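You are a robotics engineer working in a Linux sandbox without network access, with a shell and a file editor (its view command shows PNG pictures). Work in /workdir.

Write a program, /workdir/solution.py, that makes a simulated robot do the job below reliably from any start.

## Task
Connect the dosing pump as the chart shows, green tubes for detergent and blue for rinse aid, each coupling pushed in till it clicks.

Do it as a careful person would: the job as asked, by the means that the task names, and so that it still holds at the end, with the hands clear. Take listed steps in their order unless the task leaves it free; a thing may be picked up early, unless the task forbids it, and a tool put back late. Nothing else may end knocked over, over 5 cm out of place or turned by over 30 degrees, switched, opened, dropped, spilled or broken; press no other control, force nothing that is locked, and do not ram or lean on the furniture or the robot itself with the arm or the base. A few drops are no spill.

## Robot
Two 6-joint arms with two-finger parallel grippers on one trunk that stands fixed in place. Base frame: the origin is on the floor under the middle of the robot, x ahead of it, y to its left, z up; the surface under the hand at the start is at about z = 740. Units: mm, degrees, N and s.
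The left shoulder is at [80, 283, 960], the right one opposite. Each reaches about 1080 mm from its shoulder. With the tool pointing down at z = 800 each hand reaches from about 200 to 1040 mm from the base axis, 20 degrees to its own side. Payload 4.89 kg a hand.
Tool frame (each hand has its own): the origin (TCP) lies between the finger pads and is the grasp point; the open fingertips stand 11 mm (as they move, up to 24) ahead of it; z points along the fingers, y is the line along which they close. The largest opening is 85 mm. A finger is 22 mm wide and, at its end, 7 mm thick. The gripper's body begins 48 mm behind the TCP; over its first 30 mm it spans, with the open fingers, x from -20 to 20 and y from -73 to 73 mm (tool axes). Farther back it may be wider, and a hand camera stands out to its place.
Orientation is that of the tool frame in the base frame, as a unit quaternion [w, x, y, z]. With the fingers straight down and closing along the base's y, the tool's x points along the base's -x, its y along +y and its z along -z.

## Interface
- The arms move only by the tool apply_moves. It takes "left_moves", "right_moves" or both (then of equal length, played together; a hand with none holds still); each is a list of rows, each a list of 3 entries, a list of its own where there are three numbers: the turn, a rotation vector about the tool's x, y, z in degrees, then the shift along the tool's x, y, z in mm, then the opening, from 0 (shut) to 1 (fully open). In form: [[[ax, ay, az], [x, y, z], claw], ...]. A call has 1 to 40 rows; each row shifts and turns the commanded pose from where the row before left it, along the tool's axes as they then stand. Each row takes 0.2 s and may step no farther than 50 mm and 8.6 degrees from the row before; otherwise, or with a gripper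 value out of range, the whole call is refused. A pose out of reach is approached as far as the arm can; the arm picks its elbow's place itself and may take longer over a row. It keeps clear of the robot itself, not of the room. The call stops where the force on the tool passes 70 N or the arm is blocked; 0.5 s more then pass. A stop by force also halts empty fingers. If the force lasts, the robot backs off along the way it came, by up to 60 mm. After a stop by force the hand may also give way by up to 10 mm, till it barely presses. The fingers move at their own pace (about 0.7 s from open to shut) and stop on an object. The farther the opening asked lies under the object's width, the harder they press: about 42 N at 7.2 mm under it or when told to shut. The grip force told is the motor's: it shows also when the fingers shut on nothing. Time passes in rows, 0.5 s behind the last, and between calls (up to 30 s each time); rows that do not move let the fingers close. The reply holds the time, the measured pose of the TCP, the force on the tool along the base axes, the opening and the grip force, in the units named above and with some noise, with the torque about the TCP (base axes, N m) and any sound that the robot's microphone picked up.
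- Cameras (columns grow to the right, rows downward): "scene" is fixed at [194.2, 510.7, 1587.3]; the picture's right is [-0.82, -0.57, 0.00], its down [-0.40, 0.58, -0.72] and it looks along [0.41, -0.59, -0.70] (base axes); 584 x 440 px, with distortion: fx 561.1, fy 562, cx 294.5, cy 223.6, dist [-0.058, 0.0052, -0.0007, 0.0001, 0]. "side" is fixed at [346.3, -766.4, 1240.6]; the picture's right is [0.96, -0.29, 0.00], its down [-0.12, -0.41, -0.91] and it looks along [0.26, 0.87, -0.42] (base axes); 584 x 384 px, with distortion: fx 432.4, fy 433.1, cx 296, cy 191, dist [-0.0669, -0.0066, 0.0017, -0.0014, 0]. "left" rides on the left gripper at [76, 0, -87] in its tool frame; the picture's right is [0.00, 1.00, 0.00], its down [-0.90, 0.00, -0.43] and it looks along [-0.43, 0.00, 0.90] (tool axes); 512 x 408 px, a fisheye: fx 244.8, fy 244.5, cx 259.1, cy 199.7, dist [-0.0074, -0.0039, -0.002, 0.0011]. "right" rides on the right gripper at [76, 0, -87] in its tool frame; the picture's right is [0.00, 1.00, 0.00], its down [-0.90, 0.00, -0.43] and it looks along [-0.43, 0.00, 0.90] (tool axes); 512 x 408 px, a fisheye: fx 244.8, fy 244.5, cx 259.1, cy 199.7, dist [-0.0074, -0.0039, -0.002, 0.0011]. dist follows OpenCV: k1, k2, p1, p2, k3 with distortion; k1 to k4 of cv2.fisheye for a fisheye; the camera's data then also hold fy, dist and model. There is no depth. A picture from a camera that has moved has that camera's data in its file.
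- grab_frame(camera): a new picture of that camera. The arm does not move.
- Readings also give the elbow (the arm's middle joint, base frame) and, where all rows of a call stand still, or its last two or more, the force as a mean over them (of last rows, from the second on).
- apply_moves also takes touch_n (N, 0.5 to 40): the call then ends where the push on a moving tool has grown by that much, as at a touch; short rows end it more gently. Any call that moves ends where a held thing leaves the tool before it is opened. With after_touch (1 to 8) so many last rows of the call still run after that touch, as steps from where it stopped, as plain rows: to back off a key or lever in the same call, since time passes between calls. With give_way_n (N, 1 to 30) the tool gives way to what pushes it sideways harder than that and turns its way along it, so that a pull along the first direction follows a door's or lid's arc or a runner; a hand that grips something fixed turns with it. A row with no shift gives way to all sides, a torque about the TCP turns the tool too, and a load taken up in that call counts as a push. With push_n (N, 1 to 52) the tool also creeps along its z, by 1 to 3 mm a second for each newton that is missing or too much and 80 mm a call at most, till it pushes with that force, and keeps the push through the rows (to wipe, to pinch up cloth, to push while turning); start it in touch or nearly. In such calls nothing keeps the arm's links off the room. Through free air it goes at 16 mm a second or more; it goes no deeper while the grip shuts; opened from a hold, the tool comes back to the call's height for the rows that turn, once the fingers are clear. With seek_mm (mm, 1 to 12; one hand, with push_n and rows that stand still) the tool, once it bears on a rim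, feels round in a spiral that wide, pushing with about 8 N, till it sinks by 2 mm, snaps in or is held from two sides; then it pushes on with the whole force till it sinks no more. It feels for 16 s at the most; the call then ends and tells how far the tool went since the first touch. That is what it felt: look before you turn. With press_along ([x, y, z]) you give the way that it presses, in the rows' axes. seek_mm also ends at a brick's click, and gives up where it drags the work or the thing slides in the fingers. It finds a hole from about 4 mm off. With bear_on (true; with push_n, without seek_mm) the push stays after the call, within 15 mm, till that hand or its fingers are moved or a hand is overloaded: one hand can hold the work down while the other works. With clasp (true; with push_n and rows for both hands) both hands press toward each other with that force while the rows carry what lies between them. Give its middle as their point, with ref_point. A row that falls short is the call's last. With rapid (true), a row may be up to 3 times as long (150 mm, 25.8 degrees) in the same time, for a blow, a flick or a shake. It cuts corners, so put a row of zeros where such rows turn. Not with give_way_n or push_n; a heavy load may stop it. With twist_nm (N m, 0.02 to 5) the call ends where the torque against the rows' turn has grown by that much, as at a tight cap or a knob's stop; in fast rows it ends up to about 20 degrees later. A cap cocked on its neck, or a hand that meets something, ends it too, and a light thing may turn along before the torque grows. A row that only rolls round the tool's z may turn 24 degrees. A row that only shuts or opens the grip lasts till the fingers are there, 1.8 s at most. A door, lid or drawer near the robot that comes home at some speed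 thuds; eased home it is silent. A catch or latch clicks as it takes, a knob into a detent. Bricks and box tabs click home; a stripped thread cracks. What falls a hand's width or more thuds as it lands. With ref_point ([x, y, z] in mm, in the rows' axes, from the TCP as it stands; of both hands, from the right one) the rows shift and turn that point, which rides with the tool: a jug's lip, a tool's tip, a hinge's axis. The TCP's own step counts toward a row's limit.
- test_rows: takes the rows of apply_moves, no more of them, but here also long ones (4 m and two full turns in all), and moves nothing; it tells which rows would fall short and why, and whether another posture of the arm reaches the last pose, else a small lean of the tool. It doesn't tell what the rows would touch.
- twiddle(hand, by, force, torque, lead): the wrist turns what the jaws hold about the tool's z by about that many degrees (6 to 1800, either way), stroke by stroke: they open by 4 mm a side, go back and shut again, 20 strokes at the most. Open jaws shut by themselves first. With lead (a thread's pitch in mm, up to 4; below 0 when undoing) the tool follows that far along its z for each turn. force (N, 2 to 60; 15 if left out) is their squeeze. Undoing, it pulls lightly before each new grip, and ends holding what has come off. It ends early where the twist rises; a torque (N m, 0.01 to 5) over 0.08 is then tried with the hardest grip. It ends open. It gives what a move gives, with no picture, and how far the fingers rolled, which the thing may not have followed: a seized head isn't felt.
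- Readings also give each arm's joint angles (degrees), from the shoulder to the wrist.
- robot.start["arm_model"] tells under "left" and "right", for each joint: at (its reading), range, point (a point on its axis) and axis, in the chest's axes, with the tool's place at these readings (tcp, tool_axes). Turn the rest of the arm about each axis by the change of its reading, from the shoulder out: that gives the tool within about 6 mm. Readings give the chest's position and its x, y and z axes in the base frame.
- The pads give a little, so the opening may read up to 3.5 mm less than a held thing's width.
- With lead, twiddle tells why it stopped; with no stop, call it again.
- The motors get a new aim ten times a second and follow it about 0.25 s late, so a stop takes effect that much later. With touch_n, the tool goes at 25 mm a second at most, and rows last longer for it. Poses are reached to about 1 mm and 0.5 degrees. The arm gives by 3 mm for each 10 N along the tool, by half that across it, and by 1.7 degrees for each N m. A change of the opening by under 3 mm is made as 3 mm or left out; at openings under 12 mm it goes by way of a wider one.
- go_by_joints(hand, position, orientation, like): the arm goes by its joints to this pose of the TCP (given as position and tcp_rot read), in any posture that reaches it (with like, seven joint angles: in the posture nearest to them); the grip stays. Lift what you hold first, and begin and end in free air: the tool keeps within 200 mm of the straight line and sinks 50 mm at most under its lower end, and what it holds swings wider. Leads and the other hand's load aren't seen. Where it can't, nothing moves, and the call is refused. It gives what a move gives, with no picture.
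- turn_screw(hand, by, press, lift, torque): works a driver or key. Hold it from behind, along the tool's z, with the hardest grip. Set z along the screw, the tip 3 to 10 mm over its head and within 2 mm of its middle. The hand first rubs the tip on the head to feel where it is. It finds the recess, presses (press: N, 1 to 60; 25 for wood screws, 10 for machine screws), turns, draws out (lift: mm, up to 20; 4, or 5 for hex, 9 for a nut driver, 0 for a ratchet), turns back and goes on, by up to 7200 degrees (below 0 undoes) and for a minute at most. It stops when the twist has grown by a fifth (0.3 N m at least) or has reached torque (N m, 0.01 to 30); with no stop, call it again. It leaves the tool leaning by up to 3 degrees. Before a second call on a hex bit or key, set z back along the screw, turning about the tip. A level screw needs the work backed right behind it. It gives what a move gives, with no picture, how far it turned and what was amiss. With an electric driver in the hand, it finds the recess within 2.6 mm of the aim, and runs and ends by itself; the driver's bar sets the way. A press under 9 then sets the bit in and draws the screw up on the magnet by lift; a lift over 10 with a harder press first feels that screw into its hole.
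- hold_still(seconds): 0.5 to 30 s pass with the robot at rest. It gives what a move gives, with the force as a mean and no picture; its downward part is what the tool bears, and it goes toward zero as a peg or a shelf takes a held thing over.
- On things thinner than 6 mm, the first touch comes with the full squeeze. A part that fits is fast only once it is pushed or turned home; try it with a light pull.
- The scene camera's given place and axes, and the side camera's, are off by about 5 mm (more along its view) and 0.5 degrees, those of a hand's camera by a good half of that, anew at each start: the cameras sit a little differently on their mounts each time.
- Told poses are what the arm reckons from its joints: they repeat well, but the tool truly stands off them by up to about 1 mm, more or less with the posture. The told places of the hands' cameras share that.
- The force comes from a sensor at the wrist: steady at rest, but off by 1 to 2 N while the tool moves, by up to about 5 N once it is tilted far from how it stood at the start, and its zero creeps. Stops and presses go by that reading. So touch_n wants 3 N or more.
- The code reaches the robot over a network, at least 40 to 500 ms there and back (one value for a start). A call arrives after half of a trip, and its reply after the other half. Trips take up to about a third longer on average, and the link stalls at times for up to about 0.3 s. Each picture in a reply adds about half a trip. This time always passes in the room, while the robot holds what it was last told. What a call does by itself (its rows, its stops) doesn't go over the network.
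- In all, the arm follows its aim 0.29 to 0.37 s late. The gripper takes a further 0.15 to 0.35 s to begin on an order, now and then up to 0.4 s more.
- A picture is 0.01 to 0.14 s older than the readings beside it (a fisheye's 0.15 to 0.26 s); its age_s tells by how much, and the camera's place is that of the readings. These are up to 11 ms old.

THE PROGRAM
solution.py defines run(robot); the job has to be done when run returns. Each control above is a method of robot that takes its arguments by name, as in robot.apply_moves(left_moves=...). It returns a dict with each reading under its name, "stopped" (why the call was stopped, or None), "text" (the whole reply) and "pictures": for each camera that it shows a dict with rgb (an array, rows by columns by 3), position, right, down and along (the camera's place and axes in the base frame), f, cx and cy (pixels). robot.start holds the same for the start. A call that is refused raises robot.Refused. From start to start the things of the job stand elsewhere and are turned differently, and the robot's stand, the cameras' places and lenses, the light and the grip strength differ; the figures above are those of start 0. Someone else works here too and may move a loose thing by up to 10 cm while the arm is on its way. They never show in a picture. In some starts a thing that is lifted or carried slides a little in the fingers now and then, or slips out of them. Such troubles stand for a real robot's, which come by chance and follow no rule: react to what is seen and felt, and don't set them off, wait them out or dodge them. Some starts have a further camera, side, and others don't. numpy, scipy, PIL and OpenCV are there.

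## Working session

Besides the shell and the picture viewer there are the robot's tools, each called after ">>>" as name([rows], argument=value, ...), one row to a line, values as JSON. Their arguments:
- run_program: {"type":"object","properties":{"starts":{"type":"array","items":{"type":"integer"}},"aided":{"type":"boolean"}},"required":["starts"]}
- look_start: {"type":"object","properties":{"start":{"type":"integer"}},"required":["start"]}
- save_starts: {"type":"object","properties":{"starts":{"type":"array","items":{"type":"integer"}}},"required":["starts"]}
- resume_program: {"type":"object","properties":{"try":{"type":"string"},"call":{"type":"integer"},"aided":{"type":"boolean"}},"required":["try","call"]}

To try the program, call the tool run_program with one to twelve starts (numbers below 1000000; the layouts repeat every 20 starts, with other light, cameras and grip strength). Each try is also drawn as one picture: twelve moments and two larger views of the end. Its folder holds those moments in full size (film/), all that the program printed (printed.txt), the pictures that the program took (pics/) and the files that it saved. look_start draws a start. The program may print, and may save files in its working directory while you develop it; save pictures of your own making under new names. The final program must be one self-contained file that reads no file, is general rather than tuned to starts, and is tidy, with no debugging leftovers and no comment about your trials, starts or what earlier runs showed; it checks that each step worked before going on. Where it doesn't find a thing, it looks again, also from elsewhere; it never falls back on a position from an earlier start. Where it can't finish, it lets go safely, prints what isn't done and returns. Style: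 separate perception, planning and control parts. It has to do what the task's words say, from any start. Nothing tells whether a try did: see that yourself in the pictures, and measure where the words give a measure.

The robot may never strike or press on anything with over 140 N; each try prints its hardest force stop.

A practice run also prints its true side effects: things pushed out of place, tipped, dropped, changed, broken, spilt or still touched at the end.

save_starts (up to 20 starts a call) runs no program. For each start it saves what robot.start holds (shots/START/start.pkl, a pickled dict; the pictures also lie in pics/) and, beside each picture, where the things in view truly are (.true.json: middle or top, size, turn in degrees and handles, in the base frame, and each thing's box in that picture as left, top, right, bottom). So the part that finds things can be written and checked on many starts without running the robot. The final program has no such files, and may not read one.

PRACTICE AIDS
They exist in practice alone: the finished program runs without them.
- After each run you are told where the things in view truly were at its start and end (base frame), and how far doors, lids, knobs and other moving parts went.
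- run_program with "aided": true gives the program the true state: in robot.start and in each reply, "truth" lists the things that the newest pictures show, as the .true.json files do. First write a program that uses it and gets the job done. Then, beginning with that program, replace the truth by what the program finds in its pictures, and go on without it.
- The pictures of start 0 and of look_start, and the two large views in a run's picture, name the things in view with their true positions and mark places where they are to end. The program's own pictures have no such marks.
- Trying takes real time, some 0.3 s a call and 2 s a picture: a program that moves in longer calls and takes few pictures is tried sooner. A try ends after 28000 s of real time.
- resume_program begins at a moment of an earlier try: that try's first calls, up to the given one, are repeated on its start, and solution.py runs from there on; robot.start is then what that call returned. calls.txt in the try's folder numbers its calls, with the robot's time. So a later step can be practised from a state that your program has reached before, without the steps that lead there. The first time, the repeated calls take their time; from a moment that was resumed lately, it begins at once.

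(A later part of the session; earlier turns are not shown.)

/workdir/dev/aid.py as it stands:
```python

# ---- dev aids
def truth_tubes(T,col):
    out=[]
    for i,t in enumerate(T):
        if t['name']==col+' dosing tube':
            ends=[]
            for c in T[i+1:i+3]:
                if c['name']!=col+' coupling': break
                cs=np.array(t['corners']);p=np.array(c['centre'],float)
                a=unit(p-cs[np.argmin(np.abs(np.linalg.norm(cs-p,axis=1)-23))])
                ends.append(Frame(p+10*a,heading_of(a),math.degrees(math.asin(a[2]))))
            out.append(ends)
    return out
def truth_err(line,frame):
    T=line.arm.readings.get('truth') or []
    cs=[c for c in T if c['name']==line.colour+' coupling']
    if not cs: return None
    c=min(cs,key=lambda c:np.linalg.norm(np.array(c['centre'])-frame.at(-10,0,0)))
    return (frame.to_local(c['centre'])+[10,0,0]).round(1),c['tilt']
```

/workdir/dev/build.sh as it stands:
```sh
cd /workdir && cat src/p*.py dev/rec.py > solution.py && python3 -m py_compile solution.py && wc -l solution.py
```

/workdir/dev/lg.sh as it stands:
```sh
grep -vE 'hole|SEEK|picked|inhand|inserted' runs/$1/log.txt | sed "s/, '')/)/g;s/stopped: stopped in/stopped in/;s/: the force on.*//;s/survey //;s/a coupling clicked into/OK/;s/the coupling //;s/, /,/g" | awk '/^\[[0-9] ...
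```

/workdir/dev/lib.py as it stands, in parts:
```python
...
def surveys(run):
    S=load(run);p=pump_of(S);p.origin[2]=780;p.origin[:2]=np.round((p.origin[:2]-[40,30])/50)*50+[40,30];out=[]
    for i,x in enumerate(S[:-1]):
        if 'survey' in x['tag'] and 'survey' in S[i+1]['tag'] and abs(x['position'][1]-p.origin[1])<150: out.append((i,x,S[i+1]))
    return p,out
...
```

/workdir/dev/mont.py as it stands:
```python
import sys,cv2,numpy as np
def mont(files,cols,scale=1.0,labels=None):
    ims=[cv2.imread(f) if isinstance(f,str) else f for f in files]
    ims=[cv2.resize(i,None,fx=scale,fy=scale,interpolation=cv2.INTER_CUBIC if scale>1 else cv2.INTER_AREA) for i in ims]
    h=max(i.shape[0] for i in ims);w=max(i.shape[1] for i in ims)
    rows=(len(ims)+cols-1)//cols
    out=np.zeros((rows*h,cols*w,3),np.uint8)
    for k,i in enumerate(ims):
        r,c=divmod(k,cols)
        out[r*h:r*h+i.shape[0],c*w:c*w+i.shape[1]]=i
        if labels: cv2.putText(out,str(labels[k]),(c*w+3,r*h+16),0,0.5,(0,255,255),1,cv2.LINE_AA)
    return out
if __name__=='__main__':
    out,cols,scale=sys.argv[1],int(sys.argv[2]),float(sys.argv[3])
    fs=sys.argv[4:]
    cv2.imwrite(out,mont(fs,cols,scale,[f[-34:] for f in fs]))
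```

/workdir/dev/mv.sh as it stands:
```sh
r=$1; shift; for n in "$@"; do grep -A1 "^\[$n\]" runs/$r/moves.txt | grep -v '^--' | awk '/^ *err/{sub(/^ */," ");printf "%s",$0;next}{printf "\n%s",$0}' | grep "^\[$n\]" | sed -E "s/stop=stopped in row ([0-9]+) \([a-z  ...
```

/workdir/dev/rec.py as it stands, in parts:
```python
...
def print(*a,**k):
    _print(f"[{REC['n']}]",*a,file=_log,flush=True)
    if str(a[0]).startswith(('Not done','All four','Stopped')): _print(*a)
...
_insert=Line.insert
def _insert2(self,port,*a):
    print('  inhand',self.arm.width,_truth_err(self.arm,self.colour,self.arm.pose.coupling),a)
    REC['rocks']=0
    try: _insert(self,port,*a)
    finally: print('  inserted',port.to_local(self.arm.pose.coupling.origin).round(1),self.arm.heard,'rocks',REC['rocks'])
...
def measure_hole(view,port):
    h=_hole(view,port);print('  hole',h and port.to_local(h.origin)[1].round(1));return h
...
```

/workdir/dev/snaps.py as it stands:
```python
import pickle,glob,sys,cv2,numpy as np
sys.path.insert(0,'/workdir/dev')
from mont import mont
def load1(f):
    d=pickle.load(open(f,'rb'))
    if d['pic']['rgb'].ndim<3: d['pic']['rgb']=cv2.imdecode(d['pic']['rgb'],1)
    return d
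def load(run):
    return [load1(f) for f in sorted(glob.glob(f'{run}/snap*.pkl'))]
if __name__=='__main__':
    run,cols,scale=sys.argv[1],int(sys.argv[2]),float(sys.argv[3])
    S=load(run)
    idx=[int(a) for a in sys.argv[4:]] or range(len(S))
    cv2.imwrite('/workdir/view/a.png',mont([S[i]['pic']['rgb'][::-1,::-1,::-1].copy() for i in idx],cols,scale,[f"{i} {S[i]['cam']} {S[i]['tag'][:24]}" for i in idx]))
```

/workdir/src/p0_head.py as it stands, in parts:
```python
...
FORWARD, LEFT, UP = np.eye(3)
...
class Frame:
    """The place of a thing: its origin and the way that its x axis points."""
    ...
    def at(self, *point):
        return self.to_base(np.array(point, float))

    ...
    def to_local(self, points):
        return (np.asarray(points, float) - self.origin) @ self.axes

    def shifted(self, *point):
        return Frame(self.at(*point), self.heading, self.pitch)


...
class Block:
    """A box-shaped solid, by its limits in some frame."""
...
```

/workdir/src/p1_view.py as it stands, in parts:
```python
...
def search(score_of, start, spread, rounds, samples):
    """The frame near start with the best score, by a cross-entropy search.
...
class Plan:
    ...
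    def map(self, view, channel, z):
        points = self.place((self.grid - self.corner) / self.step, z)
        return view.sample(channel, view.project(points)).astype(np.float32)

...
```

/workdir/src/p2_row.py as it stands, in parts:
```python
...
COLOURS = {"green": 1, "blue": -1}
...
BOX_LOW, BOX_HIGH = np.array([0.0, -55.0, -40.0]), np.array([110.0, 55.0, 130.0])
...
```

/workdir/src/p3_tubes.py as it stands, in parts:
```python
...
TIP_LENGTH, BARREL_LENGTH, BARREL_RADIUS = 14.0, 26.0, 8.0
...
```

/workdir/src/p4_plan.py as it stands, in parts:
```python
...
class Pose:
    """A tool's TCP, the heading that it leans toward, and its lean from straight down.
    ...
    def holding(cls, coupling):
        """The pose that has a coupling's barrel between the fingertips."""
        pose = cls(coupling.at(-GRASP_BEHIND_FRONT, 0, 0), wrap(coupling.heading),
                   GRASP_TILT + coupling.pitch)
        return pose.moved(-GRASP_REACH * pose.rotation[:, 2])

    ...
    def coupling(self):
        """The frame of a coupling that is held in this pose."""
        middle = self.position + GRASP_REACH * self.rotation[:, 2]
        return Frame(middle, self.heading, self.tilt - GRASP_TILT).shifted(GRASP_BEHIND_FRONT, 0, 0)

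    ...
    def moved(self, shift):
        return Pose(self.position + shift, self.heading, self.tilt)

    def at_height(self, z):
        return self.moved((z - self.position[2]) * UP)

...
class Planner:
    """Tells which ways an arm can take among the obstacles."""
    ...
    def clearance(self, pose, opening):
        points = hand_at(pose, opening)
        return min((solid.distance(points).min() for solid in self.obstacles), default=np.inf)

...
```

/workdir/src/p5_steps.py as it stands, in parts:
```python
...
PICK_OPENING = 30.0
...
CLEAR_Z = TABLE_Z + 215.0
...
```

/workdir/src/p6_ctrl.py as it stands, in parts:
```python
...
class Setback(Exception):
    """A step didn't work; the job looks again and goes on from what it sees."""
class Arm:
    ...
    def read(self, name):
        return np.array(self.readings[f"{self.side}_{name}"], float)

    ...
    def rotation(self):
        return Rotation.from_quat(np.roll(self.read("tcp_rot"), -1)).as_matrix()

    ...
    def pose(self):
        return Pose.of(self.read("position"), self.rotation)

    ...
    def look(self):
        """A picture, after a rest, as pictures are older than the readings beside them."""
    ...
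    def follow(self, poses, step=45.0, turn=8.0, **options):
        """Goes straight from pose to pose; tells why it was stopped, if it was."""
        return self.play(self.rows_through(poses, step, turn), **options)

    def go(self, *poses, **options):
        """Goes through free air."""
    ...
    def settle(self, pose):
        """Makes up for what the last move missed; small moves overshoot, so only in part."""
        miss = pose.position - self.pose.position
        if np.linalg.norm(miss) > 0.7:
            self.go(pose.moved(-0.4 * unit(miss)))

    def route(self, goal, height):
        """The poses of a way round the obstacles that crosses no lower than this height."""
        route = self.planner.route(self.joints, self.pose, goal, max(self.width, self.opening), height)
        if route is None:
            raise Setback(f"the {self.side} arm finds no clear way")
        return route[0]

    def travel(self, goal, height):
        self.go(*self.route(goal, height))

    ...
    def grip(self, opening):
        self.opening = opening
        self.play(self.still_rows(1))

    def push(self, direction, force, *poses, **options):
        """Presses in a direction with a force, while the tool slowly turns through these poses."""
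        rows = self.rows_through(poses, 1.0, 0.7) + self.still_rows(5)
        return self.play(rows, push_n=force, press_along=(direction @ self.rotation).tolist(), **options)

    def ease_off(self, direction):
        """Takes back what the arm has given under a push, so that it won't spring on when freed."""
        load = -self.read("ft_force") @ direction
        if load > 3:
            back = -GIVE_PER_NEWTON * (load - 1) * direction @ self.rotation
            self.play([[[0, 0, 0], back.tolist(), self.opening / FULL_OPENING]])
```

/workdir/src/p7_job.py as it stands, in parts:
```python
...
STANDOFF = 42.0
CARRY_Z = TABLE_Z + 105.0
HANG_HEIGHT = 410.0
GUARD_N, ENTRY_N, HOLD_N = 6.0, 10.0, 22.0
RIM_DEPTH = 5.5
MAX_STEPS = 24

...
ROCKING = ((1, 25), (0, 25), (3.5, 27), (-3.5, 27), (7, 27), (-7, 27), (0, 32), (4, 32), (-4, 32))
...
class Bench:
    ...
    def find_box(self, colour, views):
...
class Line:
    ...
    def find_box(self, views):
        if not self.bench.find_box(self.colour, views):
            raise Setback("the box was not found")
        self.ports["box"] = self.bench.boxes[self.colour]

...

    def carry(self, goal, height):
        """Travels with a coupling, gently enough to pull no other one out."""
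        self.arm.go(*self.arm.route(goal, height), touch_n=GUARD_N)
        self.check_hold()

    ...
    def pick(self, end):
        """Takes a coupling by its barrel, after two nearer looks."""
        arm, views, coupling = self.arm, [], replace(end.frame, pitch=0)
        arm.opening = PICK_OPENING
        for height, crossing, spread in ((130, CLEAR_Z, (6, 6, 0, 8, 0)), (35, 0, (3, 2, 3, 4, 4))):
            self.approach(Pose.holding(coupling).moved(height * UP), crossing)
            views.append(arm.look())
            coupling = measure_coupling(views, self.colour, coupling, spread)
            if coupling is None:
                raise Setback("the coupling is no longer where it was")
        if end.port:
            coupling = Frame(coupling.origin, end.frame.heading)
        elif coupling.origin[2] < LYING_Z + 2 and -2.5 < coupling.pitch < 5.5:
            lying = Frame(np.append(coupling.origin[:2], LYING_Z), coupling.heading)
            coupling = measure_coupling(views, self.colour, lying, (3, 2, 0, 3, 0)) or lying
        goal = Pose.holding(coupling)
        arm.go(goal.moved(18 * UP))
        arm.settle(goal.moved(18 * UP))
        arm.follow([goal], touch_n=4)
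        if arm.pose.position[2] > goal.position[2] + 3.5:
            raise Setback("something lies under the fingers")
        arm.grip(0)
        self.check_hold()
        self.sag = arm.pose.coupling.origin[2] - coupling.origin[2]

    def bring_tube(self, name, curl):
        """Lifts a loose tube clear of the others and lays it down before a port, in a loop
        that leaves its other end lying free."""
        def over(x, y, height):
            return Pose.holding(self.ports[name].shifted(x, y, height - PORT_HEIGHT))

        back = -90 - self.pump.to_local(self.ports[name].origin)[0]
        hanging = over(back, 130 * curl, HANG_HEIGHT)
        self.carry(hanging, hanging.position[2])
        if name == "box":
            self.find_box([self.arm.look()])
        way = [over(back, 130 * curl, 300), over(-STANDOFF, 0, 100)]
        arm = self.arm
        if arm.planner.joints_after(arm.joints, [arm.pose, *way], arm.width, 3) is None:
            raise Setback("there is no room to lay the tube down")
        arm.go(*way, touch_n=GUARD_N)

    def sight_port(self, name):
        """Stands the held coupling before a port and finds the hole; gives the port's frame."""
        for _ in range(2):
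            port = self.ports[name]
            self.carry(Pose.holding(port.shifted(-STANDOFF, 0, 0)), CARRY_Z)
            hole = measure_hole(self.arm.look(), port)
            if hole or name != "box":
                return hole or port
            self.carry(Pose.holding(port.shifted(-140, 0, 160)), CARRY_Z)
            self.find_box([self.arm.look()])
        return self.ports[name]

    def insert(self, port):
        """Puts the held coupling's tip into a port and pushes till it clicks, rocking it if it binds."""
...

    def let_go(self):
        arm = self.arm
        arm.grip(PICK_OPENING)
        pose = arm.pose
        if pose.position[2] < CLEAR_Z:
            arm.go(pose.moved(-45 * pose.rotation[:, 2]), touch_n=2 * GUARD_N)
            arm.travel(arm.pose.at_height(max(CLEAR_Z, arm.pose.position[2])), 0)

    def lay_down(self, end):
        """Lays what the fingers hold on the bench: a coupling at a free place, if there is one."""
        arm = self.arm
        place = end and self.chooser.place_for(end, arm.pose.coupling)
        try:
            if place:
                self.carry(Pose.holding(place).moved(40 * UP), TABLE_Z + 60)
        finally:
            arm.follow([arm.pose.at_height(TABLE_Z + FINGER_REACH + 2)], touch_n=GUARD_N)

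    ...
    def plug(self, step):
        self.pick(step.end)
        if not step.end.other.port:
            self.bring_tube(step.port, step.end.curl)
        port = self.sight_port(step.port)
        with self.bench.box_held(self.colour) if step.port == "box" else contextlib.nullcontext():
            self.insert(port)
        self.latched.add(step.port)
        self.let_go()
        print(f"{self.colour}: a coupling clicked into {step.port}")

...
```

View /workdir/view/a.png

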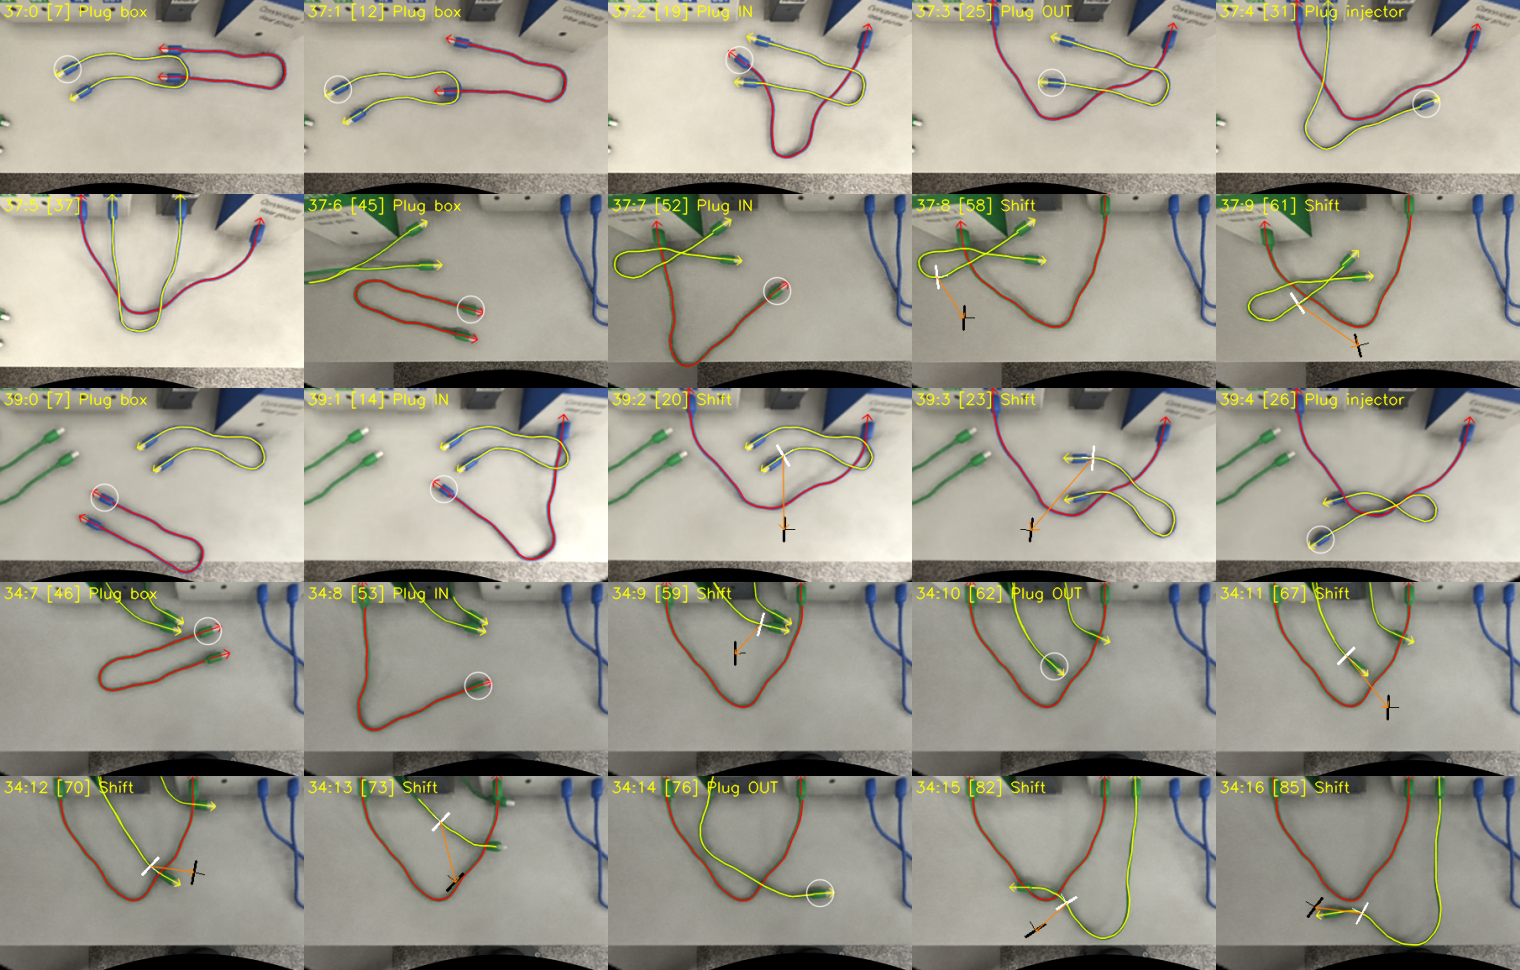

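```bash
cd /workdir && n=$(grep 'inserted' runs/014_start35/log.txt | tail -1 | grep -o '^\[[0-9]*' | tr -d '['); sh dev/mv.sh 014_start35 $n | head -8 | cut -c1-140; python3 - <<'EOF'
import sys;sys.path.insert(0,'dev')
from lib import *
res={}
for r in glob.glob('runs/012_start*')+glob.glob('runs/014_start*'):
    S=pickle.load(open(r+'/surveys.pkl','rb'));s=int(r.split('start')[1])
    for col in COLOURS:
        d=next(x for x in S if x['col']==col);box=Frame(*d['ports']['box']);inj=Frame(*d['ports']['injector'])
        P=Planner(None,[Block(box,BOX_LOW,BOX_HIGH)])
        res[s%20,col[0]]=(round(P.clearance(Pose.holding(inj),16)),round(P.clearance(Pose.holding(inj.shifted(-42,0,0)),16)),*inj.to_local(box.origin)[:2].round().astype(int).tolist(),round(box.heading))
print(sorted([(v,k) for k,v in res.items()])[:8])
EOF
```

```text
[69] t=712.5 left n=1 {touch_n: 6.0} p=[691.8 178.8 799. ] h=0.7 tilt=28.0 F=[-3.1 -0.9 -0.8] w=15.8 err [-0.3 0. 0.2]
[69] t=714.2 left n=13 {touch_n: 10.0} p=[695.1 178.9 798.7] h=0.5 tilt=27.8 F=[ 0.3 -0.2 -0.3] w=15.8 STOP 6 the force on the tool changed 
[69] t=718.8 left n=5 {push_n: 11.0, seek_mm: 6} p=[706.6 177.3 799.2] h=3.1 tilt=28.7 F=[-1.7 0. -0.8] w=15.5 STOP 5 it sank and bears agai
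[69] t=721.3 left n=9 {push_n: 25} p=[708. 179.3 799.2] h=1.6 tilt=28.3 F=[-25. 2.2 3.2] w=15.5 
[69] t=723.4 left n=7 {push_n: 25} p=[708.2 180. 799.4] h=0.6 tilt=28.2 F=[-24.9 1.7 2.4] w=15.5 
[69] t=726.1 left n=10 {push_n: 27} p=[713.6 180.1 797.3] h=0.6 tilt=31.4 F=[-26. 2.9 -0.1] w=15.5 [heard: snap]
[69] t=727.1 left n=1 {} p=[713.4 180.4 797.1] h=0.3 tilt=31.9 F=[-2.1 3.7 -1.3] w=15.5 
[69] t=728.9 left n=1 {} p=[712.7 178.7 796.8] h=0.5 tilt=32.0 F=[-1.5 -4.3 -1.2] w=30.0 
[((-15, 13, -57, 104, 1), (15, 'g')), ((-11, 19, -43, 97, 5), (7, 'g')), ((-10, 22, -46, -107, -5), (12, 'b')), ((-2, 33, -42, -109, -12), (13, 'b')), ((-1, 10, -53, 123, -10), (11, 'g')), ((1, 32, -29, -108, 0), (10, 'b')), ((8, 24, -54, 127, 7), (17, 'g')), ((8, 41, -31, -106, -12), (1, 'b'))]
```

```bash
cd /workdir && sh dev/mv.sh 014_start37 12 | head -8 | cut -c1-150; sh dev/lg.sh 014_start37 2,3; sh dev/mv.sh 014_start39 38 | head -5 | cut -c1-150; grep -B4 'did not click' runs/014_start39/log.txt | cut -c1-100; for f in runs/014*/log.txt; do awk '/STEP Plug/{p=$4} /hole None/{print p}' $f; done | sort | uniq -c; grep -h inhand runs/014*/log.txt | python3 -c "
import sys,re,numpy as np
A=np.array([[*map(float,m.group(1).split()),float(m.group(2))] for l in sys.stdin for m in [re.search(r'\[([^\]]*)\] tilt (\d+)',l[6:])] if m])
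print(len(A),A.mean(0).round(2),A.std(0).round(2),A.min(0),A.max(0))"
```

```text
[12] t=69.9 right n=1 {} p=[707.5 66.7 784.6] h=122.4 tilt=28.0 F=[0.3 0.2 1.1] w=30.4 err [ 0.2 -0.3 0.5]
[12] t=71.7 right n=1 {touch_n: 4} p=[706.9 67.1 766.1] h=122.5 tilt=28.1 F=[0.1 0.6 1.4] w=30.4 STOP 1 the force on the tool changed by a[] err [-0.4
[12] t=73.1 right n=1 {} p=[706.9 67. 766.7] h=122.5 tilt=28.1 F=[0. 0.3 3. ] w=15.6 
[12] t=79.2 right n=6 {touch_n: 6.0} p=[663.8 139.3 805.3] h=89.7 tilt=28.1 F=[ 0.6 -0.8 -0.4] w=15.6 err [ 1. -0.2 -0.8]
[12] t=81.5 right n=1 {touch_n: 6.0} p=[663. 139.8 766.7] h=89.9 tilt=27.8 F=[ 0.6 -0.8 2.5] w=15.6 err [-0.8 0.5 0.7]
[12] t=82.9 right n=1 {} p=[663.3 139.4 766.3] h=89.7 tilt=27.9 F=[ 0.9 -0.6 1. ] w=29.6 
[12] t=85.5 right n=2 {touch_n: 12.0} p=[663. 118. 805.2] h=89.7 tilt=27.9 F=[ 0.4 -0.8 -0.5] w=29.6 err [-0.2 -0.3 -0.9]
[12] t=87.2 right n=5 {} p=[663.3 118. 955.8] h=89.7 tilt=28.0 F=[ 0.3 -0.5 -0.1] w=29.6 err [0.3 0. 0.8]
[10] blue t 48.0 [(-106,-185,-32,88),(-53,-187,-32,87),(-142,-17,-31,121),(-98,11,-32,120)] | Plug box | the right arm finds no clear way
[15] blue t 98.3 [(-134,-134,-32,91),(-38,-154,-31,76),(-187,40,-29,123),(-137,74,-30,121)] | Plug box |   HOLD ([74.0,42.0,174.0],np.int64(-90),np.int64(60),64,3) 0.2 | OK box
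[38] t=475.7 right n=1 {touch_n: 6.0} p=[ 744.1 -154.3 798.4] h=-0.4 tilt=28.0 F=[ 0.6 1.1 -0.6] w=15.7 err [-0.4 -0.2 -0.2]
[38] t=478.5 right n=13 {touch_n: 10.0} p=[ 751.3 -154. 798.8] h=-0.4 tilt=27.7 F=[ 0.4 1. -1.1] w=15.7 STOP 9 the force on the tool changed by a[] er
[38] t=483.4 right n=5 {push_n: 11.0, seek_mm: 6} p=[ 756.1 -153.5 797.3] h=0.2 tilt=26.4 F=[-1.1 1.2 -0.3] w=15.7 STOP 5 it sank and bears again[]
[38] t=486.2 right n=9 {} p=[ 714.1 -153.7 797. ] h=0.2 tilt=26.3 F=[ 1. 0.8 -0.6] w=15.7 err [-0. -0.3 -0.3]
[38] t=493.4 right n=10 {touch_n: 6.0} p=[ 575.2 -103.9 806.4] h=-65.5 tilt=28.0 F=[ 0.5 0.8 -1.6] w=15.7 err [ 0.3 -0.1 0.3]
[38]   hole 0.6
[38]   inhand 15.7 err [ 0.2  0.3 -0.5] tilt 96 ()
[38]   SEEK
[38]   inserted [-50.9   0.4  -1.8]  rocks 0
[38] blue: the coupling did not click
     12 injector
97 [ 2.000e-01  7.000e-02 -5.500e-01  8.994e+01] [0.93 0.42 0.56 1.84] [-3.3 -1.  -2.  84. ] [ 2.6  1.   1.3 96. ]
```

```bash
cd /workdir && python3 - <<'EOF'
def sub(p,old,new):
    s=open(p).read();assert s.count(old)==1,(p,old,s.count(old));open(p,'w').write(s.replace(old,new))
def cut(p,a,b,new=''):
    s=open(p).read();i=s.index(a);j=s.index(b,i);open(p,'w').write(s[:i]+new+s[j:])
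J='src/p7_job.py'
sub(J,'6.0, 10.0, 22.0','6.0, 10.0, 35.0')
sub(J,'RIM_DEPTH = 5.5\n','')
cut('src/p6_ctrl.py','    def route(self','    def travel(self','''    def route(self, goal, *heights):
        """The poses of a way round the obstacles, at the first of these least heights that has one."""
        for height in heights:
            route = self.planner.route(self.joints, self.pose, goal, max(self.width, self.opening), height)
            if route:
                return route[0]
        raise Setback(f"the {self.side} arm finds no clear way")

''')
sub(J,'''    def carry(self, goal, height):
        """Travels with a coupling, gently enough to pull no other one out."""
        self.arm.go(*self.arm.route(goal, height), touch_n=GUARD_N)''','''    def carry(self, goal, *heights):
        """Travels with a coupling, gently enough to pull no other one out."""
        self.arm.go(*self.arm.route(goal, *heights), touch_n=GUARD_N)''')
sub(J,'self.carry(hanging, hanging.position[2])','self.carry(hanging, hanging.position[2], CLEAR_Z)')
sub(J,'''        goal = Pose.holding(coupling)
        arm.go(goal.moved(18 * UP))''','''        goal = Pose.holding(coupling)
        if not end.port and arm.planner.clearance(goal, PICK_OPENING) < 1:
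            raise Setback("there is no room for the hand")
        arm.go(goal.moved(18 * UP))''')
cut(J,'    def sight_port(self','    def let_go(self','''    def stand_before(self, name):
        """Stands the held coupling before a port, following a box that has been moved."""
        for _ in range(2):
            port = self.ports[name]
            self.carry(Pose.holding(port.shifted(-STANDOFF, 0, 0)), CARRY_Z)
            if name != "box" or measure_hole(self.arm.look(), port):
                return
            self.carry(Pose.holding(port.shifted(-140, 0, 160)), CARRY_Z)
            self.find_box([self.arm.look()])
        raise Setback("the box's port was not seen")

    def insert(self, name):
        """Puts the held coupling's tip into a port and pushes till it clicks, rocking it if it binds."""
        arm = self.arm
        port = measure_hole(arm.look(), self.ports[name])
        if port is None and name == "box":
            raise Setback("the box's port was not seen")
        port = port or self.ports[name]

        def depth():
            return port.to_local(arm.pose.coupling.origin)[0] + TIP_LENGTH

        before = Pose.holding(port.shifted(-TIP_LENGTH - 6, 0, self.sag))
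        arm.go(before, touch_n=GUARD_N)
        arm.settle(before)
        arm.heard = ""
        arm.follow([before.moved((TIP_LENGTH + 4) * port.forward)], step=1.5, touch_n=ENTRY_N)
        if depth() < 5.5:
            arm.push(port.forward, ENTRY_N + 1, seek_mm=6)
        for pitch, force in ROCKING:
            if "snap" in arm.heard or not 3 < depth() < 80:
                break
            pivot = Frame(arm.pose.coupling.at(TIP_LENGTH / 2, 0, 0), port.heading, pitch)
            arm.push(port.forward, force, Pose.holding(pivot.shifted(-TIP_LENGTH / 2, 0, 0)))
        arm.ease_off(port.forward)
        if "snap" not in arm.heard:
            arm.follow([arm.pose.moved(-STANDOFF * port.forward)], step=5)
            raise Setback("the coupling did not click")

''')
cut(J,'    def let_go(self','    def lay_down(self','''    def let_go(self):
        """Opens the fingers and draws them back or up, whichever way has more room."""
        arm = self.arm
        arm.grip(PICK_OPENING)
        if arm.pose.position[2] < CLEAR_Z:
            ways = [arm.pose.moved(45 * way) for way in (-arm.rotation[:, 2], UP)]
            arm.go(max(ways, key=lambda pose: arm.planner.clearance(pose, PICK_OPENING)), touch_n=2 * GUARD_N)
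            arm.travel(arm.pose.at_height(max(CLEAR_Z, arm.pose.position[2])), 0)

''')
sub(J,'''        port = self.sight_port(step.port)
''','''        self.stand_before(step.port)
''')
sub(J,'            self.insert(port)\n','            self.insert(step.port)\n')
sub('dev/rec.py','''def _insert2(self,port,*a):
''','''def _insert2(self,name,*a):
    port=self.ports[name]
''')
sub('dev/rec.py','try: _insert(self,port,*a)','try: _insert(self,name,*a)')
EOF
sh dev/build.sh
```

```text
1722 solution.py
```

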